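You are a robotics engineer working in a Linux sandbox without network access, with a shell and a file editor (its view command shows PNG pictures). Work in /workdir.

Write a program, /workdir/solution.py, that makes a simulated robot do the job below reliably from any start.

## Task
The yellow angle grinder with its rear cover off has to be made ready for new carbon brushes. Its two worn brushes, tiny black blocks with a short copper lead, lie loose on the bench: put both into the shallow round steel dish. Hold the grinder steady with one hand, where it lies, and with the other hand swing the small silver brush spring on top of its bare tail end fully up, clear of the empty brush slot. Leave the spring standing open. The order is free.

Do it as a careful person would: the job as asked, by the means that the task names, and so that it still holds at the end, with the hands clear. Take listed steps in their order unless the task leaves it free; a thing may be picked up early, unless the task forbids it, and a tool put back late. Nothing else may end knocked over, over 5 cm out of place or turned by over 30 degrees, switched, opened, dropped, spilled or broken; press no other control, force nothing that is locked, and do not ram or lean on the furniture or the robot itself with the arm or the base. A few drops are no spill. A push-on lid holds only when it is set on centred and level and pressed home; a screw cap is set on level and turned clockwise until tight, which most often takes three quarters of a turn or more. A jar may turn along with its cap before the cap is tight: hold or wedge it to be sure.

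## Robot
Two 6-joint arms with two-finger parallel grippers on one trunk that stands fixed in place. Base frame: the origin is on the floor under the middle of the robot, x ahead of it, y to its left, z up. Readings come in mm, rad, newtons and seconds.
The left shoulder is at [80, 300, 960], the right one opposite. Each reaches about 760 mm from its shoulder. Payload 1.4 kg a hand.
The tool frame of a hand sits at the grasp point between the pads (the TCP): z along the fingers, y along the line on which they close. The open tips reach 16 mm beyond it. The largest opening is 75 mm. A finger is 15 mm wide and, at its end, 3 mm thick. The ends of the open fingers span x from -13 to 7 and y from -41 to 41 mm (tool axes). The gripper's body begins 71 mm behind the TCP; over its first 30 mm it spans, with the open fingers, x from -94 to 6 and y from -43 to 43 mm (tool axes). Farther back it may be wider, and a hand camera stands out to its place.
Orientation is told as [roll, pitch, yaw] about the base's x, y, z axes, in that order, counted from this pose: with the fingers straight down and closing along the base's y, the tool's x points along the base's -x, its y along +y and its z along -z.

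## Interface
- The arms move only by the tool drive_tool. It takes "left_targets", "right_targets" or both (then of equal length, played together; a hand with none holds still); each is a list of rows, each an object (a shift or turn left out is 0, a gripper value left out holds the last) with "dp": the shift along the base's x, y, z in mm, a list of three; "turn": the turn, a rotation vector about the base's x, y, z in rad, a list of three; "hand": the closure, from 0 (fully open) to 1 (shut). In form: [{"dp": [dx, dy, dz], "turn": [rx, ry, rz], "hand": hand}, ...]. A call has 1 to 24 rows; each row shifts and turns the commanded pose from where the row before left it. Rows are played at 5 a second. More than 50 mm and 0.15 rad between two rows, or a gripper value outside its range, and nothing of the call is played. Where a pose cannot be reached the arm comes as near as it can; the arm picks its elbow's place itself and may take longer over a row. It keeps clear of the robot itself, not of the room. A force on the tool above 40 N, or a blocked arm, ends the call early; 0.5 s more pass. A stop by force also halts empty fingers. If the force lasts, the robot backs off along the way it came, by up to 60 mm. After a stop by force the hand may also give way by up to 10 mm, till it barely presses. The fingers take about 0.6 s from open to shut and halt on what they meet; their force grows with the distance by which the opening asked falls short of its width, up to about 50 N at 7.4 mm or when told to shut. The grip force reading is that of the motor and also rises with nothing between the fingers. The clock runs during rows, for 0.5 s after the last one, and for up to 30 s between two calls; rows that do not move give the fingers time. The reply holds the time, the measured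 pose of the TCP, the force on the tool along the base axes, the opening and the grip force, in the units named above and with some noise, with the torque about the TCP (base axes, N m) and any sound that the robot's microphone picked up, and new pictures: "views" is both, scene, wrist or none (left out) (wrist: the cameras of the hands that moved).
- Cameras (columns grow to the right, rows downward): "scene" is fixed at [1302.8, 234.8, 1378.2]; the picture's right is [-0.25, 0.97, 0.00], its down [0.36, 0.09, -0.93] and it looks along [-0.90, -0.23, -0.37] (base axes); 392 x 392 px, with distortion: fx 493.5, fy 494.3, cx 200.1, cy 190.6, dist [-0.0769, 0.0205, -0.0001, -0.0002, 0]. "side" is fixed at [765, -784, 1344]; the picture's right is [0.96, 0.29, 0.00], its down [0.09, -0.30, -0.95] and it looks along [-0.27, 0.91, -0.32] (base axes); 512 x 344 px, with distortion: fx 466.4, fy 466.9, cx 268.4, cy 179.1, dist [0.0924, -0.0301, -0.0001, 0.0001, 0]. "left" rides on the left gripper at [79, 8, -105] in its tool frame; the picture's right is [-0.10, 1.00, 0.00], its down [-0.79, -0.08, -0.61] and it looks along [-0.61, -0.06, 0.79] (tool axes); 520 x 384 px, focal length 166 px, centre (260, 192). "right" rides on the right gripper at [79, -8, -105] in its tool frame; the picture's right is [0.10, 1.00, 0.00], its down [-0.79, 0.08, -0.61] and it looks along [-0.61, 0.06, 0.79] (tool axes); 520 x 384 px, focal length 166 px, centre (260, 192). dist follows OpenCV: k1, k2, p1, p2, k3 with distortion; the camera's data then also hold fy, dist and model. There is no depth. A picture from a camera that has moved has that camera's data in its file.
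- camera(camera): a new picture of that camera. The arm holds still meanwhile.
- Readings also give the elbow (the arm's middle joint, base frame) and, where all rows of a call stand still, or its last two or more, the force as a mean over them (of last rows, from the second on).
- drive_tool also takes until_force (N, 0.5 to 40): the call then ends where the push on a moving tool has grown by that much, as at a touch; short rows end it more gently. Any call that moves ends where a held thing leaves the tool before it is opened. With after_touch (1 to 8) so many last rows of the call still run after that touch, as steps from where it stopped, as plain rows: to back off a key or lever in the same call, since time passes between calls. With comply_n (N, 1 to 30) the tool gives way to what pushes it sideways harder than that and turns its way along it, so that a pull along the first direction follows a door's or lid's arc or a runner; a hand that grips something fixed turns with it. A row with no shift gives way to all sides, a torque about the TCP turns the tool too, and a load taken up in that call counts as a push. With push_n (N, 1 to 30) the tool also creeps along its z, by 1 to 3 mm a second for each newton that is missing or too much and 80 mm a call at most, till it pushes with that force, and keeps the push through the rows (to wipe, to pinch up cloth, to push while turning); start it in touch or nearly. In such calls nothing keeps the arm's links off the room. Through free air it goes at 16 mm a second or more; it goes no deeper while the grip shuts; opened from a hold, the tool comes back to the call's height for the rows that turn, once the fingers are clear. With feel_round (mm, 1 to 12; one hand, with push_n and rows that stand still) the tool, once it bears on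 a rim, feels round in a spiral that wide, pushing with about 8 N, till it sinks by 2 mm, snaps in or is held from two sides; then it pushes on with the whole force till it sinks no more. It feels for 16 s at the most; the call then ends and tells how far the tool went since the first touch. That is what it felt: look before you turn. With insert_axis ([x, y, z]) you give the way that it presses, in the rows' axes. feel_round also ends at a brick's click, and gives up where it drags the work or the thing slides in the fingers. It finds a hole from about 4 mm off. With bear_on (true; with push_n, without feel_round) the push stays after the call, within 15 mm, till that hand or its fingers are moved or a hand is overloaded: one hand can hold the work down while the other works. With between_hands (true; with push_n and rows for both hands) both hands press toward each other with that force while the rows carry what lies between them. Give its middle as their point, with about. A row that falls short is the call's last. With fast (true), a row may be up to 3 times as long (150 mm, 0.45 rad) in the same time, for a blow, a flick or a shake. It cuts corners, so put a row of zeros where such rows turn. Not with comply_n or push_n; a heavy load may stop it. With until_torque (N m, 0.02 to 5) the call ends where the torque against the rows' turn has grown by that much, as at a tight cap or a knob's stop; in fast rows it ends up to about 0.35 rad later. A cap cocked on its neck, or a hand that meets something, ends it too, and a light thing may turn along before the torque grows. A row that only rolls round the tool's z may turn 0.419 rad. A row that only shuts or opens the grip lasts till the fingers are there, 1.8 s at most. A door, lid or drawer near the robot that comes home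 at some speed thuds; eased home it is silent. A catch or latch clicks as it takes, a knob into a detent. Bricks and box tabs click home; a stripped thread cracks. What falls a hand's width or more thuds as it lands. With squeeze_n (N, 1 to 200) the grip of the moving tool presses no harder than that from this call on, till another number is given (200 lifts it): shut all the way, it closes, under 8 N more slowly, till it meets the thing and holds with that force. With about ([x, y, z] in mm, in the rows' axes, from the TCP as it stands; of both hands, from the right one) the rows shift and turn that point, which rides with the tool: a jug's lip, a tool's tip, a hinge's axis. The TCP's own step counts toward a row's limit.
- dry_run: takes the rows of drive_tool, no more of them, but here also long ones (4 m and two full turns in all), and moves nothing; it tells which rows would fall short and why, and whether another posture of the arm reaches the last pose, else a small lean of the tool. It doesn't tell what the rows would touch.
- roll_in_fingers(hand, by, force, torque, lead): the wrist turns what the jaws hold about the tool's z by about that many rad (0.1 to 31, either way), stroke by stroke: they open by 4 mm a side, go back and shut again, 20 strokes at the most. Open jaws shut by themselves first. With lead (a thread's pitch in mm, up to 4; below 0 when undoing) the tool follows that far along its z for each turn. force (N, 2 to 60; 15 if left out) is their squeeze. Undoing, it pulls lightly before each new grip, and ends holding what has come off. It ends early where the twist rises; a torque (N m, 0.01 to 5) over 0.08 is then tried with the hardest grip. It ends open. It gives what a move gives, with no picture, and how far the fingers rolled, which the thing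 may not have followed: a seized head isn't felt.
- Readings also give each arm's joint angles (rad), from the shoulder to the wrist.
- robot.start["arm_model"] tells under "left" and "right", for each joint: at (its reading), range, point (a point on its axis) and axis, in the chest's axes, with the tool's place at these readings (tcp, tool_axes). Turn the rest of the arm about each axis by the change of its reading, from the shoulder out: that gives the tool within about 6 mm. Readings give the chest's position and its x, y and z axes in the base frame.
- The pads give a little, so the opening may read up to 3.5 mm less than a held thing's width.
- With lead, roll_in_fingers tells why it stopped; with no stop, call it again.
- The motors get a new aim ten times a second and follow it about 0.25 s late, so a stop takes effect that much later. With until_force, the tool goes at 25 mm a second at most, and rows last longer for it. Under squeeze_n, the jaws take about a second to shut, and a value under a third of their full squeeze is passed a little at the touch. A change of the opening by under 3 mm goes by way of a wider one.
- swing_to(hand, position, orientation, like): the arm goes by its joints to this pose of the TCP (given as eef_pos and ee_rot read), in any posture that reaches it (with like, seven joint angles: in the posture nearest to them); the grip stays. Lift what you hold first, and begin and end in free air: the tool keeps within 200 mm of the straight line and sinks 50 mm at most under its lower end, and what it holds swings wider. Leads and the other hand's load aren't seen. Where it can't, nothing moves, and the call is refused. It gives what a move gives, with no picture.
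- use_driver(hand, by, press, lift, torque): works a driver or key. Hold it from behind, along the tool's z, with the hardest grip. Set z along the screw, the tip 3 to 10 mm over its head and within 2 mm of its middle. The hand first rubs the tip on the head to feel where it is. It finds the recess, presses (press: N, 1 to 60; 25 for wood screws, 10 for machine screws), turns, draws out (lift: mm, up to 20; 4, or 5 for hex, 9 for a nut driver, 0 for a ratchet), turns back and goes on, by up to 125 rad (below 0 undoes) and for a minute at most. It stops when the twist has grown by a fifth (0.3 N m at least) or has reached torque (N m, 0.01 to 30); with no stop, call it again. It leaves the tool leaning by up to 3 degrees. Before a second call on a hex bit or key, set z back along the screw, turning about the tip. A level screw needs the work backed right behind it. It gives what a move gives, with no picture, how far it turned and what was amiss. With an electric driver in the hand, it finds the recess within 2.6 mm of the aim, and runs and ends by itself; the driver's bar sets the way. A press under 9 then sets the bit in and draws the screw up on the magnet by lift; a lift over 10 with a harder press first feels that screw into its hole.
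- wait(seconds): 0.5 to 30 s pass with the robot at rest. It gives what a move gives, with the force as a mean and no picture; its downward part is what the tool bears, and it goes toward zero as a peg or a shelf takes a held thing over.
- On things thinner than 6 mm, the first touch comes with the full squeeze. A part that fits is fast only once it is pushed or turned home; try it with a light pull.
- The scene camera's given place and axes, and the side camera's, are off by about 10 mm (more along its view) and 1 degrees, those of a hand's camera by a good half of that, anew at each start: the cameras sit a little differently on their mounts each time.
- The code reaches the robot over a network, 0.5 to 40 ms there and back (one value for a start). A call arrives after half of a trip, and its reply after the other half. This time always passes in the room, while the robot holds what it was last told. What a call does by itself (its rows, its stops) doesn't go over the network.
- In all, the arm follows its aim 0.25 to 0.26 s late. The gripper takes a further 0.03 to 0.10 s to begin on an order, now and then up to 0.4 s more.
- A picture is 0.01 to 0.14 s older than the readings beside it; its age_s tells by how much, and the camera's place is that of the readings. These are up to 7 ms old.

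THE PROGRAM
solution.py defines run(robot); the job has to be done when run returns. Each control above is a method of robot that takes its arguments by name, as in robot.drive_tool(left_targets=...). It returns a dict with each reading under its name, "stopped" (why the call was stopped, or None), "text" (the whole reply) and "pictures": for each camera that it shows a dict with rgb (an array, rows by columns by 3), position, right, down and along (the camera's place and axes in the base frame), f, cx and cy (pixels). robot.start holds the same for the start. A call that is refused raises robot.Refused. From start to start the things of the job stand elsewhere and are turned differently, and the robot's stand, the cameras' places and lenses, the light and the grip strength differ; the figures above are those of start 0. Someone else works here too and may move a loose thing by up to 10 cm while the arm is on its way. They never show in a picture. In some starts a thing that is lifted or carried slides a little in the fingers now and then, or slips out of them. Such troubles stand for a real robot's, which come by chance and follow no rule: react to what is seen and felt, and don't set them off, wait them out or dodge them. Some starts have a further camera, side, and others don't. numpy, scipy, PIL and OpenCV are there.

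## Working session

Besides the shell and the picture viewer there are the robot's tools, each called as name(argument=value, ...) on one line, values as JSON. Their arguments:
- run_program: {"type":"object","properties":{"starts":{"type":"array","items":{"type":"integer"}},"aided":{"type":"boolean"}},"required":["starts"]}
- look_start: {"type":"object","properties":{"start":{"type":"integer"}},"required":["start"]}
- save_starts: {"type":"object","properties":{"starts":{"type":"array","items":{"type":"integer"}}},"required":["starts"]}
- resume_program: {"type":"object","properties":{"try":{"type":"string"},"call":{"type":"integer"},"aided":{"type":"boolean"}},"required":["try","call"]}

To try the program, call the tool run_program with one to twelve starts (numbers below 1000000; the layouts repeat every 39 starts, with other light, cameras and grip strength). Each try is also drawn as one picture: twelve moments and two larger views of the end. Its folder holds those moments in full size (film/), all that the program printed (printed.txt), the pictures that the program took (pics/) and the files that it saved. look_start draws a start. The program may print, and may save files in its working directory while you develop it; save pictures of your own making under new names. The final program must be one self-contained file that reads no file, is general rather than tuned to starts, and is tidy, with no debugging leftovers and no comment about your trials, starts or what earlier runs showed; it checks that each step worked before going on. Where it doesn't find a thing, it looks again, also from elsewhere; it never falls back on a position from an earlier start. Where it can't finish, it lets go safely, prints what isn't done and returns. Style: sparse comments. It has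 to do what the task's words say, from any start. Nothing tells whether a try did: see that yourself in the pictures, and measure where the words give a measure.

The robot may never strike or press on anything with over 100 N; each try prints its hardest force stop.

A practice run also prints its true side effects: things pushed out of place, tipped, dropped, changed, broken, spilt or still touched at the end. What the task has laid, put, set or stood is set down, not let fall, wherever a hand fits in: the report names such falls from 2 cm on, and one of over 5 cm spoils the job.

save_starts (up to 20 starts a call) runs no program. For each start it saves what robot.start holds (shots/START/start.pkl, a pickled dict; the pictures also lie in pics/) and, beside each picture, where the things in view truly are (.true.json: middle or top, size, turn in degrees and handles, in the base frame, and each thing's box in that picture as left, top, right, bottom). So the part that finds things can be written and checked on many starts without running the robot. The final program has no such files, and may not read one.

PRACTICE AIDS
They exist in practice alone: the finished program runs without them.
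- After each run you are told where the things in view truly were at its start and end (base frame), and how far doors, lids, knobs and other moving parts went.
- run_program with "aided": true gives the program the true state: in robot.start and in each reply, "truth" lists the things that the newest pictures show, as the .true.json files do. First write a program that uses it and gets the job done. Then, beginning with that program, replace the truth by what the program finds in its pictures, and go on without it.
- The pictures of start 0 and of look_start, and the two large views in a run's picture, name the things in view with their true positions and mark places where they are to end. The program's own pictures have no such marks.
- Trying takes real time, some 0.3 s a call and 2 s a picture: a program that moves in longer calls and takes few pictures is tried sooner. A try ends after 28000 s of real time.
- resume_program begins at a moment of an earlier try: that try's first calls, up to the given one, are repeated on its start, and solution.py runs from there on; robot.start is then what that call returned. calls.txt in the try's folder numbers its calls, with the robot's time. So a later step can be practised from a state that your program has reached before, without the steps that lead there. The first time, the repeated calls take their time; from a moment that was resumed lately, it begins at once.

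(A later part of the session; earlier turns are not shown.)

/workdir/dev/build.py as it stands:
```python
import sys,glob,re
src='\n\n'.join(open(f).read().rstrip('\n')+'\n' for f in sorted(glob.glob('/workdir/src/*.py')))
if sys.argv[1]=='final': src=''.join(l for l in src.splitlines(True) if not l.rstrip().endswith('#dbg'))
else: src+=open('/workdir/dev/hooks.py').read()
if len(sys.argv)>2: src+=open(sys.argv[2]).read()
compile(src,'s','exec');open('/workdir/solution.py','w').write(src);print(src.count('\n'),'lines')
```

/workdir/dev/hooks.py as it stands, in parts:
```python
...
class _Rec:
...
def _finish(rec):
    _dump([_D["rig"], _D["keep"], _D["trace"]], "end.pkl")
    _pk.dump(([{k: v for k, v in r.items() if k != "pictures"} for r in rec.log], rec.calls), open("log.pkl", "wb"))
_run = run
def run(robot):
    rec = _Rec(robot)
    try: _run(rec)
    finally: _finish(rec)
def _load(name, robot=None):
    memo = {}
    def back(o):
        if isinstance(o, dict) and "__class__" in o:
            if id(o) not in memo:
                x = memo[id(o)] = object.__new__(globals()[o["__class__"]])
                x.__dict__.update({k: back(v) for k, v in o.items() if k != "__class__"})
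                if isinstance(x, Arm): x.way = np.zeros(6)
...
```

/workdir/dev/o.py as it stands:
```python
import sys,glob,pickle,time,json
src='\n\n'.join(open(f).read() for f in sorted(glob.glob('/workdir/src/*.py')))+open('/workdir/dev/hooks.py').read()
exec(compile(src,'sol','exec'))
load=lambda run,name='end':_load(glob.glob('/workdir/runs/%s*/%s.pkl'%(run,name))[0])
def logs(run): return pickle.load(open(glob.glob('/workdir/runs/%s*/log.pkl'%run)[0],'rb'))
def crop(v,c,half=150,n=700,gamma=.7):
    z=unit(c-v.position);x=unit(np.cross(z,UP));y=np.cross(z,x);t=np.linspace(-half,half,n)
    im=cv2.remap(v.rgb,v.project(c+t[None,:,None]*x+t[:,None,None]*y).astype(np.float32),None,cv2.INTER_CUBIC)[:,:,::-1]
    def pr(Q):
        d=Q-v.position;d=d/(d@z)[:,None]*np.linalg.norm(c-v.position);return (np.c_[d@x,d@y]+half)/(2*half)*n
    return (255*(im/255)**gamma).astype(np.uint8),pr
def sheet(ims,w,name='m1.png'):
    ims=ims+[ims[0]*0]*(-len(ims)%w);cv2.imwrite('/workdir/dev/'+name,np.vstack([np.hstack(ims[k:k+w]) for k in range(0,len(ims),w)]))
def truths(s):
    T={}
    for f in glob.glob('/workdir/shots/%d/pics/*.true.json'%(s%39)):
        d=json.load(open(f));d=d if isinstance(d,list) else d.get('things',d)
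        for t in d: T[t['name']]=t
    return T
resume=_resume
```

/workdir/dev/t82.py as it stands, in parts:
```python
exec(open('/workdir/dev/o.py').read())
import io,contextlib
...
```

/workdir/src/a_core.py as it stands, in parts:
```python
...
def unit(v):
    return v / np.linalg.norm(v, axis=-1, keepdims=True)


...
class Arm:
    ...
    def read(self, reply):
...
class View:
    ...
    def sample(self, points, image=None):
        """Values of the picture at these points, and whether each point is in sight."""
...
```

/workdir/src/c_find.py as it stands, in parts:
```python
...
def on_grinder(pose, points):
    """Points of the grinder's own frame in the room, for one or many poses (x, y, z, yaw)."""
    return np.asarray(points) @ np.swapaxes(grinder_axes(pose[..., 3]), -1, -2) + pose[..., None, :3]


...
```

run_program(starts=[156,161,162,164,167,177])

```text
start 156: the program ran to its end; ended at 426 s after 236 calls; force stops 0; side effects: none; picture: runs/043_start156/film.png
truly, at the start (base frame, mm): worn carbon brush middle [617.0, -169.0, 927.0], turned 168.0 degrees; steel parts dish middle [701.0, 9.0, 941.0], turned -1.0 degrees; used carbon brush middle [650.0, -126.0, 927.0], turned -90.0 degrees; angle grinder middle [531.0, 132.0, 959.0], turned 0.0 degrees; solder spool middle [509.0, 392.0, 938.0], turned -90.0 degrees; rear cover middle [530.0, -291.0, 950.0], turned 1.0 degrees; worn grinding disc middle [530.0, 248.0, 938.0], turned -90.0 degrees; disc guard middle [540.0, 219.0, 940.0], turned to -0.0 degrees (shut -40.0, open 40.0); spindle lock button middle [520.0, 207.0, 1002.0], slid to -0.0 (shut 0.0, open 4.0); cover screw middle [519.0, -458.0, 923.0], turned -140.0 degrees; cross-head screwdriver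 middle [519.0, -113.0, 928.0], turned -66.0 degrees; tape hook middle [603.0, 398.0, 937.0], slid to -0.0 (shut 0.0, open 48.0); grinder switch middle [565.0, 121.0, 963.0], slid to -0.0 (shut 0.0, open 12.0); grinder cord middle [629.0, -381.0, 929.0]; tape measure middle [635.0, 381.0, 937.0], turned -87.0 degrees; side handle middle [464.0, 610.0, 941.0], turned 172.0 degrees
truly, at the end (base frame, mm): worn carbon brush middle [688.0, -17.0, 937.0], turned 119.0 degrees; steel parts dish middle [701.0, 9.0, 941.0], turned 0.0 degrees; used carbon brush middle [693.0, 22.0, 941.0], turned -78.0 degrees; angle grinder middle [531.0, 132.0, 959.0], turned 1.0 degrees; spindle lock button middle [520.0, 207.0, 1002.0], slid to -0.0 (shut 0.0, open 4.0); rear cover middle [530.0, -290.0, 950.0], turned 3.0 degrees; guard clamp lever middle [509.0, 271.0, 955.0], turned to -0.0 degrees (shut 0.0, open 70.0); worn grinding disc middle [530.0, 247.0, 938.0], turned -89.0 degrees; solder spool middle [509.0, 392.0, 938.0], turned -90.0 degrees; disc guard middle [540.0, 219.0, 940.0], turned to -0.0 degrees (shut -40.0, open 40.0); cross-head screwdriver middle [519.0, -112.0, 928.0], turned -67.0 degrees; cover screw middle [519.0, -458.0, 923.0], turned -140.0 degrees; tape lock slider middle [599.0, 384.0, 937.0], slid to 0.0 (shut 0.0, open 6.0); tape hook middle [603.0, 398.0, 937.0], slid to -0.0 (shut 0.0, open 48.0); grinder switch middle [566.0, 121.0, 963.0], slid to -0.0 (shut 0.0, open 12.0); grinder cord middle [630.0, -380.0, 928.0]
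truly, parts that move: disc guard turns from -40 (shut) to 40 (open) degrees: -0 at the start, -0 to -0 on the way, -0 at the end; spindle lock button slides from 0 (shut) to 4 (open) mm: -0 at the start, -0 to -0 on the way, -0 at the end; tape hook slides from 0 (shut) to 48 (open) mm: -0 at the start, -0 to -0 on the way, -0 at the end; grinder switch slides from 0 (shut) to 12 (open) mm: -0 at the start, -0 to -0 on the way, -0 at the end; guard clamp lever turns from 0 (shut) to 70 (open) degrees: -0 at the start, -0 to -0 on the way, -0 at the end; tape lock slider slides from 0 (shut) to 6 (open) mm: 0 at the start, 0 to 0 on the way, 0 at the end; brush box flap turns from 0 (shut) to 130 (open) degrees: -0 at the start, -0 to -0 on the way, -0 at the end; spare switch rocker turns from -10 (shut) to 10 (open) degrees: -10 at the start, -10 to -10 on the way, -10 at the end
map 920.5917259966645 [700.  -16.  963.6] 0.6044651694610224 [543.6  48.1 975.3  -0. ] 0.5029817125800516
<map_room call 42>

lead 0.52 [ 646. -155.  932.] False right 3 dish [ 6.  2. -6.] 0.47 [0.55 bulk 0.02 copper 0.26 block 1.00] close 0.55 [-1.3  0.  -0.6] u [267.   0.   0.]
pinch cost 0.01 lean 0.53 tilt -0.30 open 19 bend 0.87 gap 16.8 [-2.6 -0.  -2.5] others 4
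sight [0.1 1.2 0.3] 1.40 [-0.4  0.4  0.1] 1.58 [-0.5  1.   0.9] [0.7 0.2 0.5] shut 6.4 lifted 6.4
release cost 0.19 lean 0.92 tilt -0.76 bend 0.62 gap 9.5 [ 0.3  2.  30. ]
dish [ 4.  4. -6.] 0.68 down [-0.7  0.4  1.3] 6.4
dish [ 0.  0. -6.] 0.78 0.48 [ -3.   8. -19.] 0.05 [-13.  16. -19.] 
lead 0.35 [ 606. -191.  933.] False right 3 dish [ 0. -2. -2.] 0.36 [0.45 bulk 0.06 copper 0.22 block 1.00] close 0.45 [0.2 3.1 0.1] w [164.   0.   0.]
pinch cost 0.03 lean 0.39 tilt -0.19 open 20 bend 0.96 gap 37.4 [ 2.2 -0.  -0.4] others 24
sight [-0.9  0.5  0.1] 1.83 [-1.2  0.5  0.2] 1.92 [-0.2 -0.6 -0.3] [0.1 0.  0.1] shut 5.5 lifted 5.5
release cost 0.46 lean 1.00 tilt -0.22 bend 0.70 gap 10.3 [ -8.7 -24.5  30. ]
dish [ 2.  4. -4.] 0.50 down [0.5 2.1 0. ] 5.5
dish [ 6.  0. -4.] 0.69 0.49 [-25. -20. -24.] 0.48 [ -9.  10. -16.] <stow_brushes call 149>
watch [-4.2  2.  -0.6  0. ] 0.87 8 0.64
body [ 0.2  0.3  1.6 -0. ] 0.51
above 0.22 hold [-4.6  0.5 -2.1] [2.1 0.4 3.6] 56.8 19.2
<held call 178>
push 0.20 0.45 1.0 59.0 sight [ 0.1 -1.5  0.   0. ] 0.91 level 2.1 end 7.4,-8.0,3.2 after 15
watch [ 0.7 -1.1 -0.5  0. ] 0.85 79 0.38
watch [ 0.1  0.2 -0.3  0. ] 0.91 83 0.58
<open_spring call 234>
<withdraw call 236>

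start 161: the program ran to its end; ended at 406 s after 241 calls; force stops 0; side effects: none; picture: runs/043_start161/film.png
truly, at the start (base frame, mm): worn carbon brush middle [603.0, -135.0, 927.0], turned 107.0 degrees; steel parts dish middle [672.0, -3.0, 941.0], turned 89.0 degrees; used carbon brush middle [650.0, -126.0, 927.0], turned -90.0 degrees; angle grinder middle [531.0, 132.0, 959.0], turned 0.0 degrees; guard clamp lever middle [509.0, 271.0, 955.0], turned to -0.0 degrees (shut 0.0, open 70.0); solder spool middle [509.0, 392.0, 938.0], turned -90.0 degrees; rear cover middle [530.0, -291.0, 950.0], turned 1.0 degrees; worn grinding disc middle [530.0, 248.0, 938.0], turned -90.0 degrees; disc guard middle [540.0, 219.0, 940.0], turned to -0.0 degrees (shut -40.0, open 40.0); spindle lock button middle [520.0, 207.0, 1002.0], slid to -0.0 (shut 0.0, open 4.0); cover screw middle [519.0, -458.0, 923.0], turned -140.0 degrees; cross-head screwdriver middle [519.0, -113.0, 928.0], turned -66.0 degrees; tape hook middle [603.0, 398.0, 937.0], slid to -0.0 (shut 0.0, open 48.0); grinder switch middle [565.0, 121.0, 963.0], slid to -0.0 (shut 0.0, open 12.0); grinder cord middle [629.0, -381.0, 929.0]; tape measure middle [635.0, 381.0, 937.0], turned -87.0 degrees
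truly, at the end (base frame, mm): worn carbon brush middle [681.0, -39.0, 939.0], turned -147.0 degrees; steel parts dish middle [672.0, -3.0, 941.0], turned 89.0 degrees; used carbon brush middle [689.0, 1.0, 941.0], turned -129.0 degrees; angle grinder middle [531.0, 132.0, 959.0], turned 0.0 degrees; spindle lock button middle [520.0, 207.0, 1002.0], slid to -0.0 (shut 0.0, open 4.0); guard clamp lever middle [510.0, 271.0, 955.0], turned to -0.0 degrees (shut 0.0, open 70.0); rear cover middle [529.0, -290.0, 950.0], turned 2.0 degrees; worn grinding disc middle [531.0, 248.0, 938.0], turned -90.0 degrees; solder spool middle [509.0, 392.0, 938.0], turned -90.0 degrees; disc guard middle [540.0, 218.0, 940.0], turned to -0.0 degrees (shut -40.0, open 40.0); tape lock slider middle [599.0, 384.0, 937.0], slid to 0.0 (shut 0.0, open 6.0); cross-head screwdriver middle [519.0, -112.0, 928.0], turned -67.0 degrees; tape hook middle [603.0, 398.0, 937.0], slid to -0.0 (shut 0.0, open 48.0); grinder switch middle [565.0, 120.0, 963.0], slid to -0.0 (shut 0.0, open 12.0); tape measure middle [635.0, 381.0, 937.0], turned -87.0 degrees; grinder cord middle [629.0, -380.0, 928.0]
truly, parts that move: guard clamp lever turns from 0 (shut) to 70 (open) degrees: -0 at the start, -0 to -0 on the way, -0 at the end; disc guard turns from -40 (shut) to 40 (open) degrees: -0 at the start, -0 to -0 on the way, -0 at the end; spindle lock button slides from 0 (shut) to 4 (open) mm: -0 at the start, -0 to -0 on the way, -0 at the end; tape hook slides from 0 (shut) to 48 (open) mm: -0 at the start, -0 to -0 on the way, -0 at the end; grinder switch slides from 0 (shut) to 12 (open) mm: -0 at the start, -0 to -0 on the way, -0 at the end; tape lock slider slides from 0 (shut) to 6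 (open) mm: 0 at the start, 0 to 0 on the way, 0 at the end; spare switch rocker turns from -10 (shut) to 10 (open) degrees: -10 at the start, -10 to -10 on the way, -10 at the end; brush box flap turns from 0 (shut) to 130 (open) degrees: -0 at the start, -0 to -0 on the way, -0 at the end
map 917.7153103577172 [674.    6.  958.7] 0.647943629335009 [538.5  74.4 972.9   0. ] 0.5521646262199339
<map_room call 42>

lead 0.54 [ 655. -124.  929.] False right 3 dish  0.20 [0.74 bulk 0.04 copper 0.20 block 1.00] close 0.74 [-1.1  1.1  1.4] u [269.   0.   0.]
pinch cost 0.01 lean 0.84 tilt -0.31 open 16 bend 0.82 gap 15.7 [-2.  -0.  -1.9] others 13
sight [0.3 0.5 1.6] 2.12 [ 1.  -0.2  0.5] 2.05 [ 0.3  1.1 -0.1] [0.  0.7 0.2] shut 3.9 lifted 3.9
release cost 0.03 lean 1.07 tilt -0.43 bend 0.84 gap 11.1 [ 7.7  1.5 30. ]
dish [ 0.  4. -2.] 0.54 down [-0.1  0.6 -1. ] 3.9
dish [0. 0. 0.] 0.77 0.46 [ 13.   2. -17.] 0.02 [ 40.  26. -26.] 
lead 0.40 [ 606. -124.  930.] False right 3 dish [ 6.  8. -4.] 0.45 [0.57 bulk 0.03 copper 0.34 block 1.00] close 0.57 [-0.7  3.5 -0.2] w [107.   0.   0.]
pinch cost 0.00 lean 0.77 tilt 0.00 open 22 bend 0.91 gap 19.0 [-1.5  0.1 -4.4] others 5
sight [0.1 0.2 0.1] 1.70 [ 0.1 -0.2  0.5] 2.16 [-0.9  0.2 -0.2] [-0.2  0.   0.1] shut 4.0 lifted 4.0
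release cost 0.28 lean 1.00 tilt -0.34 bend 0.80 gap 10.4 [  9.8 -33.6  30. ]
dish [-2.  0.  0.] 0.56 down [-1.3 -0.3  0.3] 4.0
dish [ 2.  0. -2.] 0.73 0.47 [  4. -38. -26.] 0.45 [ 14.   2. -18.] <stow_brushes call 144>
watch [-0.9 -0.2 -2.   0. ] 0.93 8 0.67
body [-1.3  1.1  0.7 -0. ] 0.50
above 0.21 hold [-7.4  1.4 -5.7] [-6.1  1.3  0.3] 55.4 16.4
<held call 180>
push 0.20 0.50 1.0 57.0 sight [-0.6 -1.   0.   0. ] 0.92 level 2.2 end 7.5,-9.1,1.4 after 23
watch [-0.7  0.9  0.6  0. ] 0.92 80 0.24
watch [-0.4 -0.5  0.   0. ] 0.94 84 0.25
<open_spring call 240>
<withdraw call 241>

start 162: the program ran to its end; ended at 410 s after 233 calls; force stops 0; side effects: none; picture: runs/043_start162/film.png
truly, at the start (base frame, mm): worn carbon brush middle [657.0, -236.0, 927.0], turned -79.0 degrees; steel parts dish middle [674.0, -2.0, 941.0], turned -94.0 degrees; used carbon brush middle [650.0, -176.0, 927.0], turned -90.0 degrees; angle grinder middle [531.0, 82.0, 959.0], turned 0.0 degrees; solder spool middle [509.0, 342.0, 938.0], turned -90.0 degrees; guard clamp lever middle [509.0, 221.0, 955.0], turned to -0.0 degrees (shut 0.0, open 70.0); rear cover middle [530.0, -341.0, 950.0], turned 1.0 degrees; worn grinding disc middle [530.0, 198.0, 938.0], turned -90.0 degrees; grinder spindle middle [530.0, 197.0, 940.0], turned to 0.0 degrees (shut 0.0, open 360.0); cross-head screwdriver middle [519.0, -163.0, 928.0], turned -66.0 degrees; disc guard middle [540.0, 169.0, 940.0], turned to -0.0 degrees (shut -40.0, open 40.0); spindle lock button middle [520.0, 157.0, 1002.0], slid to -0.0 (shut 0.0, open 4.0); cover screw middle [519.0, -508.0, 923.0], turned -140.0 degrees; side handle middle [464.0, 560.0, 941.0], turned 172.0 degrees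; soldering gun middle [587.0, 557.0, 936.0], turned -103.0 degrees; tape measure middle [635.0, 331.0, 937.0], turned -87.0 degrees
truly, at the end (base frame, mm): worn carbon brush middle [685.0, -30.0, 939.0], turned -88.0 degrees; steel parts dish middle [674.0, -2.0, 941.0], turned -95.0 degrees; used carbon brush middle [670.0, 11.0, 937.0], turned -132.0 degrees; angle grinder middle [531.0, 82.0, 959.0], turned 1.0 degrees; rear cover middle [530.0, -340.0, 950.0], turned 1.0 degrees; guard clamp lever middle [509.0, 221.0, 955.0], turned to -0.0 degrees (shut 0.0, open 70.0); solder spool middle [509.0, 342.0, 938.0], turned -90.0 degrees; spindle lock button middle [520.0, 157.0, 1002.0], slid to -0.0 (shut 0.0, open 4.0); cross-head screwdriver middle [519.0, -162.0, 928.0], turned -67.0 degrees; worn grinding disc middle [530.0, 197.0, 938.0], turned -90.0 degrees; disc guard middle [540.0, 169.0, 940.0], turned to -0.0 degrees (shut -40.0, open 40.0); tape lock slider middle [599.0, 334.0, 937.0], slid to 0.0 (shut 0.0, open 6.0); tape hook middle [603.0, 348.0, 937.0], slid to -0.0 (shut 0.0, open 48.0); tape measure middle [635.0, 331.0, 937.0], turned -87.0 degrees; soldering gun middle [587.0, 557.0, 936.0], turned -103.0 degrees; grinder cord middle [629.0, -430.0, 928.0]
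truly, parts that move: guard clamp lever turns from 0 (shut) to 70 (open) degrees: -0 at the start, -0 to -0 on the way, -0 at the end; grinder spindle turns from 0 (shut) to 360 (open) degrees: 0 at the start, 0 to 0 on the way, 0 at the end; disc guard turns from -40 (shut) to 40 (open) degrees: -0 at the start, -0 to -0 on the way, -0 at the end; spindle lock button slides from 0 (shut) to 4 (open) mm: -0 at the start, -0 to -0 on the way, -0 at the end; grinder switch slides from 0 (shut) to 12 (open) mm: -0 at the start, -0 to -0 on the way, -0 at the end; tape lock slider slides from 0 (shut) to 6 (open) mm: 0 at the start, 0 to 0 on the way, 0 at the end; tape hook slides from 0 (shut) to 48 (open) mm: -0 at the start, -0 to -0 on the way, -0 at the end; spare switch rocker turns from -10 (shut) to 10 (open) degrees: -10 at the start, -10 to -10 on the way, -10 at the end
map 917.900954473155 [668.  -10.  958.9] 0.6946336043819143 [532.2  13.3 972.8   0. ] 0.5401129414489778
<map_room call 42>

lead 0.49 [696. 259. 927.] False left 3 dish  0.13 [0.62 bulk 0.96 copper 0.05 block 1.00] close 0.00 [-0.  -0.5 -1.4] u [287.   0.   0.]

lead 0.46 [ 642. -190.  929.] False right 3 dish  0.24 [0.70 bulk 0.01 copper 0.32 block 1.00] close 0.70 [-0.1  0.9 -0. ] u [265.   0.   0.]
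pinch cost 0.01 lean 0.70 tilt 0.28 open 21 bend 0.84 gap 15.9 [ 0.8 -0.  -1.9] others 3
sight [-0.7 -0.4 -0.7] 1.66 [-0.8 -1.3  0.1] 1.82 [-0.6 -0.  -0.3] [-0.   0.6  0.7] shut 5.3 lifted 5.3
release cost 0.03 lean 0.88 tilt 0.76 bend 0.92 gap 9.9 [-0.7  1.7 30. ]
dish [-2. -2. -4.] 0.65 down [-0.7  1.2 -0.5] 5.3
dish [ 0.  2. -4.] 0.72 0.44 [ -4.   7. -26.] 0.08 [ -9.  18. -26.] 
lead 0.41 [ 649. -249.  930.] False right 3 dish  0.11 [0.49 bulk 0.01 copper 0.27 block 1.00] close 0.49 [-0.3  1.1 -1. ] w [281.   0.   0.]
pinch cost 0.06 lean 0.71 tilt -0.31 open 17 bend 0.85 gap 14.8 [3.1 0.3 0.4] others 610
sight [ 0.3 -0.6  0.2] 1.37 [ 0.4 -0.3  0.1] 1.43 [ 0.3  1.  -0.3] [-0.1 -0.9 -0.8] shut 5.2 lifted 5.2
release cost 0.23 lean 0.84 tilt -0.73 bend 0.76 gap 10.4 [  6.4 -29.7  30. ]
dish [0. 0. 2.] 0.50 down [-0.1 -0.3 -1.4] 5.2
dish [ 0. -2. -4.] 0.67 0.44 [ 10. -34. -26.] 0.43 [ -4.   6. -26.] <stow_brushes call 143>
watch [-2.1 -2.1 -1.1  0. ] 0.87 7 0.64
body [ 1.2  1.6 -0.1 -0. ] 0.55
above 0.29 hold [-0.6 -0.1 -3.4] [1.4 0.9 2. ] 55.4 19.7
<held call 175>
push 0.20 0.35 1.0 60.0 sight [ 0.8 -1.4  0.   0. ] 0.89 level 1.8 end 7.3,-8.3,1.0 after 19
watch [-0.2  0.9 -0.6  0. ] 0.91 80 0.44
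watch [-0.4  0.2 -0.2  0. ] 0.95 81 0.74
<open_spring call 231>
<withdraw call 233>

start 164: the program ran to its end; ended at 448 s after 251 calls; force stops 0; side effects: none; picture: runs/043_start164/film.png
truly, at the start (base frame, mm): worn carbon brush middle [641.0, -166.0, 927.0], turned 20.0 degrees; steel parts dish middle [673.0, 35.0, 941.0], turned 91.0 degrees; used carbon brush middle [650.0, -126.0, 927.0], turned -90.0 degrees; angle grinder middle [531.0, 132.0, 959.0], turned 0.0 degrees; guard clamp lever middle [509.0, 271.0, 955.0], turned to -0.0 degrees (shut 0.0, open 70.0); solder spool middle [509.0, 392.0, 938.0], turned -90.0 degrees; rear cover middle [530.0, -291.0, 950.0], turned 1.0 degrees; worn grinding disc middle [530.0, 248.0, 938.0], turned -90.0 degrees; disc guard middle [540.0, 219.0, 940.0], turned to -0.0 degrees (shut -40.0, open 40.0); spindle lock button middle [520.0, 207.0, 1002.0], slid to -0.0 (shut 0.0, open 4.0); cover screw middle [519.0, -458.0, 923.0], turned -140.0 degrees; cross-head screwdriver middle [519.0, -113.0, 928.0], turned -66.0 degrees; tape lock slider middle [599.0, 384.0, 937.0], slid to 0.0 (shut 0.0, open 6.0); grinder switch middle [565.0, 121.0, 963.0], slid to -0.0 (shut 0.0, open 12.0); grinder cord middle [629.0, -381.0, 929.0]; tape measure middle [635.0, 381.0, 937.0], turned -87.0 degrees
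truly, at the end (base frame, mm): worn carbon brush middle [684.0, 5.0, 939.0], turned 72.0 degrees; steel parts dish middle [673.0, 34.0, 941.0], turned 90.0 degrees; used carbon brush middle [681.0, 50.0, 941.0], turned -123.0 degrees; angle grinder middle [531.0, 132.0, 959.0], turned 0.0 degrees; spindle lock button middle [520.0, 207.0, 1002.0], slid to -0.0 (shut 0.0, open 4.0); guard clamp lever middle [509.0, 271.0, 955.0], turned to -0.0 degrees (shut 0.0, open 70.0); rear cover middle [530.0, -290.0, 950.0], turned 2.0 degrees; worn grinding disc middle [530.0, 248.0, 938.0], turned -90.0 degrees; solder spool middle [509.0, 392.0, 938.0], turned -90.0 degrees; disc guard middle [540.0, 219.0, 940.0], turned to -0.0 degrees (shut -40.0, open 40.0); tape lock slider middle [599.0, 384.0, 937.0], slid to 0.0 (shut 0.0, open 6.0); tape hook middle [603.0, 398.0, 937.0], slid to -0.0 (shut 0.0, open 48.0); cross-head screwdriver middle [519.0, -112.0, 928.0], turned -67.0 degrees; grinder switch middle [565.0, 121.0, 963.0], slid to -0.0 (shut 0.0, open 12.0); tape measure middle [635.0, 381.0, 937.0], turned -87.0 degrees; grinder cord middle [629.0, -380.0, 928.0]
truly, parts that move: guard clamp lever turns from 0 (shut) to 70 (open) degrees: -0 at the start, -0 to -0 on the way, -0 at the end; disc guard turns from -40 (shut) to 40 (open) degrees: -0 at the start, -0 to -0 on the way, -0 at the end; spindle lock button slides from 0 (shut) to 4 (open) mm: -0 at the start, -0 to -0 on the way, -0 at the end; tape lock slider slides from 0 (shut) to 6 (open) mm: 0 at the start, 0 to 0 on the way, 0 at the end; grinder switch slides from 0 (shut) to 12 (open) mm: -0 at the start, -0 to -0 on the way, -0 at the end; tape hook slides from 0 (shut) to 48 (open)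 mm: -0 at the start, -0 to -0 on the way, -0 at the end; brush box flap turns from 0 (shut) to 130 (open) degrees: -0 at the start, -0 to -0 on the way, -0 at the end; spare switch rocker turns from -10 (shut) to 10 (open) degrees: -10 at the start, -10 to -10 on the way, -10 at the end
map 918.9638056678056 [670.  52. 960.] 0.754186967106267 [534.4  83.7 974.2   0. ] 0.5041680300570995
<map_room call 42>

lead 0.45 [ 652. -114.  931.] False right 3 dish  0.25 [0.64 bulk 0.01 copper 0.32 block 0.94] close 0.64 [-0.6 -0.8 -1.1] u [272.   0.   0.]
pinch cost 0.01 lean 0.57 tilt -0.40 open 17 bend 0.85 gap 18.7 [-2.   0.2 -2.8] others 0
sight [0.3 1.3 0.4] 1.07 [-1.6  1.   0.2] 2.18 [-0.3  0.1 -0.4] [-0.4  0.5  0.1] shut 6.0 lifted 6.0
release cost 0.22 lean 1.08 tilt -0.39 bend 0.66 gap 9.0 [ 0.7  5.6 30. ]
dish [ 0.  6. -2.] 0.49 down [ 0.4 -0.4  0.5] 5.9
dish [ 0.  2. -4.] 0.74 0.40 [  4.  13. -17.] 0.04 [ 48.   4. -24.] 
lead 0.36 [ 648. -148.  933.] False right 3 dish  0.21 [0.54 bulk 0.01 copper 0.32 block 1.00] close 0.54 [ 1.3  1.  -2.3] w [20.  0.  0.]
pinch cost 0.00 lean 0.71 tilt 0.01 open 19 bend 0.81 gap 15.4 [-1.4 -0.1 -3.6] others 1
sight [ 0.7 -1.6  0.6] 1.97 [ 0.5 -1.   0.7] 2.05 [-1.3 -0.1  0.6] [-0.4  0.8 -0.2] shut 4.5 lifted 4.5
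release cost 0.46 lean 1.03 tilt -0.54 bend 0.60 gap 8.1 [  9.6 -28.9  30.3]
dish [-2.  4. -2.] 0.58 down [-0.5  0.1 -1.8] 4.5
dish [ 0.  0. -2.] 0.77 0.44 [  4.  13. -17.] 0.32 [ 14. -22. -26.] <stow_brushes call 139>
watch [-1.3 -3.9 -1.6  0. ] 0.90 9 0.31
body [-1.5  3.5  2.  -0. ] 0.57
above 0.23 hold [-3.9  0.6 -2.3] [-0.4  0.7  1.1] 55.6 16.2
<held call 171>
push 0.20 0.50 1.0 57.0 sight [-0.1 -0.1  0.   0. ] 0.89 level 2.2 end 7.3,-6.7,4.4 after 35
watch [-0.3  1.  -0.6  0. ] 0.96 82 0.33
watch [-0.4 -0.   0.2  0. ] 0.96 79 0.67
<open_spring call 248>
<withdraw call 251>

start 167: the program ran to its end; ended at 431 s after 240 calls; force stops 0; side effects: none; picture: runs/043_start167/film.png
truly, at the start (base frame, mm): worn carbon brush middle [665.0, -93.0, 927.0], turned 14.0 degrees; steel parts dish middle [665.0, 30.0, 941.0], turned -90.0 degrees; used carbon brush middle [650.0, -126.0, 927.0], turned -90.0 degrees; angle grinder middle [531.0, 132.0, 959.0], turned 0.0 degrees; guard clamp lever middle [509.0, 271.0, 955.0], turned to -0.0 degrees (shut 0.0, open 70.0); solder spool middle [509.0, 392.0, 938.0], turned -90.0 degrees; rear cover middle [530.0, -291.0, 950.0], turned 1.0 degrees; worn grinding disc middle [530.0, 248.0, 938.0], turned -90.0 degrees; disc guard middle [540.0, 219.0, 940.0], turned to -0.0 degrees (shut -40.0, open 40.0); spindle lock button middle [520.0, 207.0, 1002.0], slid to -0.0 (shut 0.0, open 4.0); cover screw middle [519.0, -458.0, 923.0], turned -140.0 degrees; cross-head screwdriver middle [519.0, -113.0, 928.0], turned -66.0 degrees; grinder switch middle [565.0, 121.0, 963.0], slid to -0.0 (shut 0.0, open 12.0); grinder cord middle [629.0, -381.0, 929.0]; tape measure middle [635.0, 381.0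, 937.0], turned -87.0 degrees; side handle middle [464.0, 610.0, 941.0], turned 172.0 degrees
truly, at the end (base frame, mm): worn carbon brush middle [687.0, -5.0, 937.0], turned 130.0 degrees; steel parts dish middle [665.0, 30.0, 941.0], turned -90.0 degrees; used carbon brush middle [675.0, 38.0, 941.0], turned -133.0 degrees; angle grinder middle [531.0, 132.0, 959.0], turned 1.0 degrees; spindle lock button middle [520.0, 207.0, 1002.0], slid to -0.0 (shut 0.0, open 4.0); guard clamp lever middle [509.0, 271.0, 955.0], turned to -0.0 degrees (shut 0.0, open 70.0); rear cover middle [530.0, -290.0, 950.0], turned 2.0 degrees; worn grinding disc middle [530.0, 247.0, 938.0], turned -90.0 degrees; solder spool middle [509.0, 392.0, 938.0], turned -90.0 degrees; disc guard middle [540.0, 218.0, 940.0], turned to -0.0 degrees (shut -40.0, open 40.0); tape lock slider middle [599.0, 384.0, 937.0], slid to 0.0 (shut 0.0, open 6.0); cross-head screwdriver middle [519.0, -112.0, 928.0], turned -67.0 degrees; tape hook middle [603.0, 398.0, 937.0], slid to -0.0 (shut 0.0, open 48.0); grinder switch middle [566.0, 121.0, 963.0], slid to -0.0 (shut 0.0, open 12.0); tape measure middle [635.0, 381.0, 937.0], turned -87.0 degrees; grinder cord middle [629.0, -380.0, 928.0]
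truly, parts that move: guard clamp lever turns from 0 (shut) to 70 (open) degrees: -0 at the start, -0 to -0 on the way, -0 at the end; disc guard turns from -40 (shut) to 40 (open) degrees: -0 at the start, -0 to -0 on the way, -0 at the end; spindle lock button slides from 0 (shut) to 4 (open) mm: -0 at the start, -0 to -0 on the way, -0 at the end; grinder switch slides from 0 (shut) to 12 (open) mm: -0 at the start, -0 to -0 on the way, -0 at the end; tape lock slider slides from 0 (shut) to 6 (open) mm: 0 at the start, 0 to 0 on the way, 0 at the end; tape hook slides from 0 (shut) to 48 (open) mm: -0 at the start, -0 to -0 on the way, -0 at the end; brush box flap turns from 0 (shut) to 130 (open) degrees: -0 at the start, -0 to -0 on the way, -0 at the end; spare switch rocker turns from -10 (shut) to 10 (open) degrees: -10 at the start, -10 to -10 on the way, -10 at the end
map 916.6246330407903 [668.   36.  957.6] 0.7470477544487677 [540.9  72.3 971.6   0. ] 0.5528055669439382
<map_room call 42>

lead 0.52 [ 655. -125.  929.] False right 3 dish  0.24 [0.64 bulk 0.00 copper 0.31 block 1.00] close 0.64 [-0.7 -0.5 -1.5] u [270.   0.   0.]
pinch cost 0.01 lean 0.87 tilt -0.33 open 16 bend 0.82 gap 16.9 [ 0.1 -0.1 -2.7] others 0
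sight [-0.2  0.4  0.8] 1.39 [ 0.1 -0.   0.1] 1.67 [-0.7  0.1  0.1] [ 0.8 -0.1  0.6] shut 5.1 lifted 4.9
release cost 0.05 lean 1.08 tilt -0.39 bend 0.82 gap 9.0 [ 0.7  5.6 30. ]
dish [ 0.  2. -2.] 0.46 down [-0.8  0.7  1.8] 5.2
dish [0. 0. 0.] 0.81 0.47 [  6.   5. -17.] 0.02 [ 39.  -1. -17.] 
lead 0.39 [671. -84. 932.] False right 3 dish [-2.  0.  0.] 0.43 [0.51 bulk 0.00 copper 0.27 block 1.00] close 0.51 [ 2.3 -1.2 -4. ] w [16.  0.  0.]
pinch cost 0.03 lean 0.80 tilt -0.43 open 22 bend 0.71 gap 14.9 [ 1.5 -0.5 -1.2] others 0
sight [-0.1 -0.2 -0.5] 1.60 [ 0.2 -0.2 -0.1] 1.73 [-1.3  0.2  0.5] [-0.2 -0.3  0.8] shut 4.1 lifted 4.1
release cost 0.24 lean 1.03 tilt -0.54 bend 0.77 gap 8.2 [  9.6 -28.9  30.3]
dish [ 0.  0. -2.] 0.58 down [0.1 1.1 1.3] 4.1
dish [-2.  0.  0.] 0.75 0.44 [  6.   5. -18.] 0.27 [ 22. -26. -26.] <stow_brushes call 150>
watch [-2.2 -0.9 -2.5  0. ] 0.90 9 0.64
body [-1.   2.9  2.6 -0. ] 0.50
above 0.22 hold [-3.5  0.6 -0.3] [-0.2  0.6  2.3] 55.5 19.2
<held call 182>
push 0.20 0.50 1.0 57.0 sight [-0.1 -0.6  0.   0. ] 0.91 level 2.2 end 7.5,-9.0,2.6 after 17
watch [-0.2  0.2  0.5  0. ] 0.95 79 0.43
watch [ 0.   0.1 -0.1  0. ] 0.92 82 0.60
<open_spring call 238>
<withdraw call 240>

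start 177: the program ran to its end; ended at 527 s after 284 calls; force stops 0; side effects: none; picture: runs/043_start177/film.png
truly, at the start (base frame, mm): worn carbon brush middle [790.0, -69.0, 927.0], turned -113.0 degrees; steel parts dish middle [715.0, 30.0, 941.0], turned -90.0 degrees; used carbon brush middle [700.0, -126.0, 927.0], turned -90.0 degrees; angle grinder middle [581.0, 132.0, 959.0], turned 0.0 degrees; solder spool middle [559.0, 392.0, 938.0], turned -90.0 degrees; rear cover middle [580.0, -291.0, 950.0], turned 1.0 degrees; worn grinding disc middle [580.0, 248.0, 938.0], turned -90.0 degrees; disc guard middle [590.0, 219.0, 940.0], turned to -0.0 degrees (shut -40.0, open 40.0); spindle lock button middle [570.0, 207.0, 1002.0], slid to -0.0 (shut 0.0, open 4.0); cover screw middle [569.0, -458.0, 923.0], turned -140.0 degrees; cross-head screwdriver middle [569.0, -113.0, 928.0], turned -66.0 degrees; grinder switch middle [615.0, 121.0, 963.0], slid to -0.0 (shut 0.0, open 12.0); grinder cord middle [679.0, -381.0, 929.0]; tape measure middle [685.0, 381.0, 937.0], turned -87.0 degrees; soldering gun middle [637.0, 607.0, 936.0], turned -103.0 degrees; side handle middle [514.0, 610.0, 941.0], turned 172.0 degrees
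truly, at the end (base frame, mm): worn carbon brush middle [743.0, 18.0, 937.0], turned -107.0 degrees; steel parts dish middle [718.0, 31.0, 941.0], turned -88.0 degrees; used carbon brush middle [718.0, 31.0, 940.0], turned 1.0 degrees; angle grinder middle [581.0, 133.0, 959.0], turned 1.0 degrees; spindle lock button middle [570.0, 207.0, 1002.0], slid to -0.0 (shut 0.0, open 4.0); rear cover middle [580.0, -290.0, 950.0], turned 3.0 degrees; guard clamp lever middle [558.0, 271.0, 955.0], turned to -0.0 degrees (shut 0.0, open 70.0); solder spool middle [559.0, 392.0, 938.0], turned -90.0 degrees; worn grinding disc middle [579.0, 248.0, 938.0], turned -89.0 degrees; disc guard middle [590.0, 219.0, 940.0], turned to -0.0 degrees (shut -40.0, open 40.0); cross-head screwdriver middle [569.0, -112.0, 928.0], turned -67.0 degrees; tape lock slider middle [649.0, 384.0, 937.0], slid to 0.0 (shut 0.0, open 6.0); tape hook middle [653.0, 398.0, 937.0], slid to -0.0 (shut 0.0, open 48.0); grinder switch middle [616.0, 121.0, 963.0], slid to -0.0 (shut 0.0, open 12.0); grinder cord middle [680.0, -380.0, 928.0]; tape measure middle [685.0, 381.0, 937.0], turned -87.0 degrees
truly, parts that move: disc guard turns from -40 (shut) to 40 (open) degrees: -0 at the start, -0 to -0 on the way, -0 at the end; spindle lock button slides from 0 (shut) to 4 (open) mm: -0 at the start, -0 to -0 on the way, -0 at the end; grinder switch slides from 0 (shut) to 12 (open) mm: -0 at the start, -0 to -0 on the way, -0 at the end; guard clamp lever turns from 0 (shut) to 70 (open) degrees: -0 at the start, -0 to -0 on the way, -0 at the end; tape lock slider slides from 0 (shut) to 6 (open) mm: 0 at the start, 0 to 0 on the way, 0 at the end; tape hook slides from 0 (shut) to 48 (open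) mm: -0 at the start, -0 to -0 on the way, -0 at the end; spare switch rocker turns from -10 (shut) to 10 (open) degrees: -10 at the start, -10 to -10 on the way, -10 at the end; brush box flap turns from 0 (shut) to 130 (open) degrees: -0 at the start, -0 to -0 on the way, -0 at the end
map 920.5417597649323 [714.    2.  961.5] 0.6660998636791226 [589.6  47.1 978.1  -0. ] 0.48919111711784685
<map_room call 42>

lead 0.45 [ 692. -158.  932.] False right 3 dish [-2.  0.  0.] 0.33 [0.45 bulk 0.01 copper 0.26 block 1.00] close 0.45 [ 1.1  0.5 -1. ] u [269.   0.   0.]
pinch cost 0.02 lean 0.66 tilt -0.57 open 13 bend 0.86 gap 16.7 [-2.5  0.1 -2.4] others 2
sight [-0.7  1.3  0.5] 1.37 [-0.3  0.8  0.4] 1.33 [-1.  -0.4  0.3] [-0.4  0.1  1. ] shut 4.6 lifted 5.0
release cost 0.76 lean 1.02 tilt -0.81 bend 0.63 gap 10.4 [-2.3 -1.6 39.5]
dish [4. 2. 0.] 0.74 down [-0.8 -0.  -2.3] 5.0
dish [0. 4. 0.] 0.83 0.31 [  9.  -1. -26.] 0.03 [-10. -65. -18.] 
lead 0.29 [761. 288. 929.] False left 3 dish  0.16 [0.59 bulk 0.64 copper 0.05 block 1.00] close 0.00 [ 4.3 -0.2 -5.1] u [248.   0. -90.]

lead 0.29 [741. 305. 933.] False left 3 dish  0.07 [0.56 bulk 0.68 copper 0.96 block 1.00] close 0.00 [ 8.6  1.6 -7.8] u [206.   0. -90.]

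lead 0.24 [ 782. -104.  933.] False right 3 dish [ 4. -6. -2.] 0.52 [0.46 bulk 0.02 copper 0.16 block 0.99] close 0.46 [ 4.2  0.6 -3.4] w [246.   0.   0.]
pinch cost 0.10 lean 1.20 tilt -0.85 open 14 bend 0.62 gap 10.4 [ 2.6  0.2 -0. ] others 7
sight [-1.5  0.4 -1.7] 0.88 [-1.8  0.8 -1.4] 0.84 [ 0.5 -0.6 -1.1] lifted 14.2

lead 1.00 [ 787. -103.  921.] False right 3 dish [ 6.  0. -4.] 0.61 [0.51 bulk 0.01 copper 0.19 block 0.91] close 0.51 [-1.4  1.5 10.4] w [240.   0.   0.]
pinch cost 0.08 lean 1.13 tilt -0.90 open 14 bend 0.64 gap 11.0 [ 1.5  0.6 -0.9] others 2
sight [-1.4  0.9  0.2] 0.97 [-0.7  0.5  0.4] 0.99 [-0.5 -2.1 -0.2] [-0.4  0.1  0.9] shut 3.1 lifted 3.1
release cost 1.28 lean 1.20 tilt -0.64 bend 0.66 gap 7.7 [ 22.4 -17.1  41. ]
dish [ 6. -2.  0.] 0.55 down [ 1.5  1.3 -0.5] 3.1
dish [4. 0. 0.] 0.74 0.47 [  9.   1. -26.] 0.41 [ 30. -20. -26.] <stow_brushes call 183>
watch [-0.8  1.1 -5.1  0. ] 0.86 5 0.14
body [ 0.4  0.7  0.4 -0. ] 0.50
above 0.24 hold [-0.6  1.2 -2.4] [2.9 0.6 1.7] 57.7 16.5
<held call 218>
push 0.20 0.60 1.0 54.0 sight [-0.  -1.5  0.   0. ] 0.92 level 2.4 end 7.3,-8.6,2.7 after 20
watch [ 0.4  0.9 -0.9  0. ] 0.75 79 0.47
watch [ 1.8 -0.1 -2.   0. ] 0.93 82 0.28
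<open_spring call 282>
<withdraw call 284>
```

```bash
cd /workdir && cat > dev/ver.py <<'E'
import sys
exec(open('/workdir/dev/o.py').read())
ims=[]
for run in sys.argv[1:]:
    rig,keep,trace=load(run)
    ws=[k for k in keep if len(k)==3]
    row=[]
    for views,pose,fit in (ws[0],ws[-1]):
        c=on_grinder(pose,[[-2,-6,0]])[0]
        v=min(views,key=lambda v:np.linalg.norm(v.position-c)/max(0.2,unit(v.position-c)[2])**.5)
        row.append(crop(v,c,24,200)[0])
    vs=[v for v in rig.survey.views if unit(v.position-rig.room.dish)[2]>0.6 and v.sample(rig.room.dish[None]+[0,0,-26])[1][0]]
    c=rig.room.dish+[0,0,-26]
    v=min(vs[-6:],key=lambda v:np.linalg.norm(v.position-c))
    im=crop(v,c,62,200)[0];cv2.putText(im,run[-8:],(3,14),0,.5,(0,0,255),1);row.append(im)
    ims+=row
sheet(ims,6)
E
python dev/ver.py 043_start156 043_start161 043_start162 043_start164 043_start167 043_start177
```

```text
(no output)
```

View /workdir/dev/m1.png

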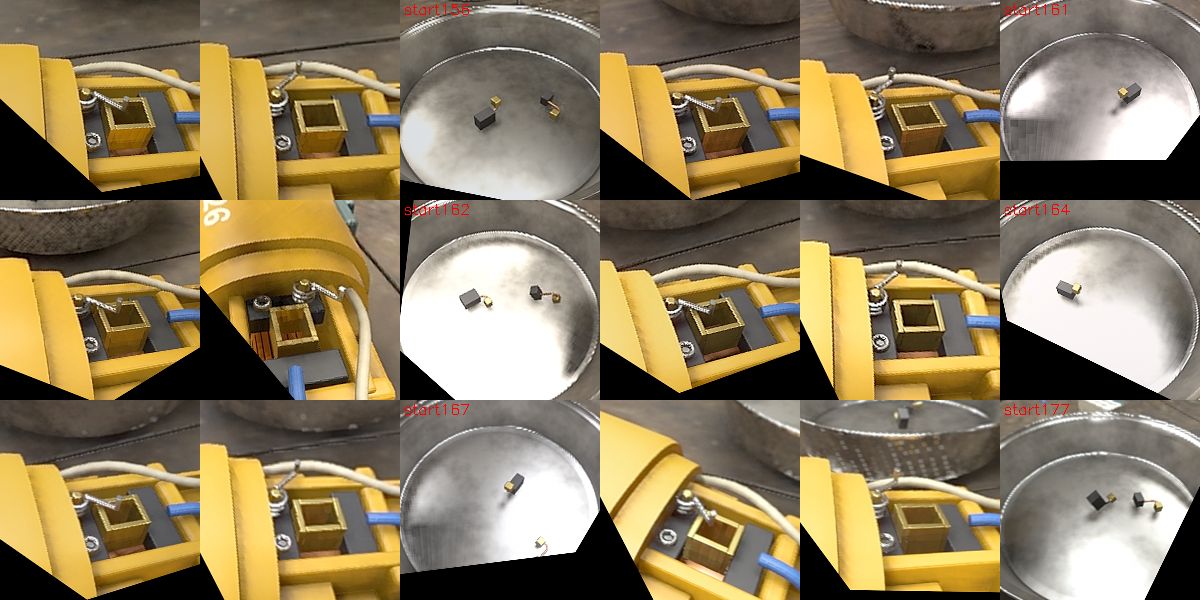

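```bash
cd /workdir && python - <<'E'
p='dev/hooks.py';s=open(p).read()
s=s.replace('''def run(robot):
    rec = _Rec(robot)
    try: _run(rec)
    finally: _finish(rec)''','''def run(robot):
    import contextlib, io, re
    rec = _Rec(robot); out = io.StringIO()
    try:
        with contextlib.redirect_stdout(out): _run(rec)
    finally:
        t = out.getvalue(); open("dbg.txt", "w").write(t)
        print("leads %d pinches %d shut %s releases %d hold %s pushes %s watch %s" % (t.count("lead 0") + t.count("lead 1"), t.count("pinch cost"), " ".join(re.findall(r"shut (\\S+)", t)), t.count("down ["),
              " ".join(re.findall(r"hold \\[.*?\\] \\[.*?\\] (\\S+)", t)), " ".join(re.findall(r"after (\\d+)", t)), " ".join(re.findall(r"watch \\[.*?\\] \\S+ (\\S+)", t))), *[m[:70] for m in re.findall(r"\\[call.*|Not done.*|body anew.*", t)], sep="\\n")
        _finish(rec)''')
open(p,'w').write(s)
E
python dev/build.py dev
```

```text
1638 lines
```

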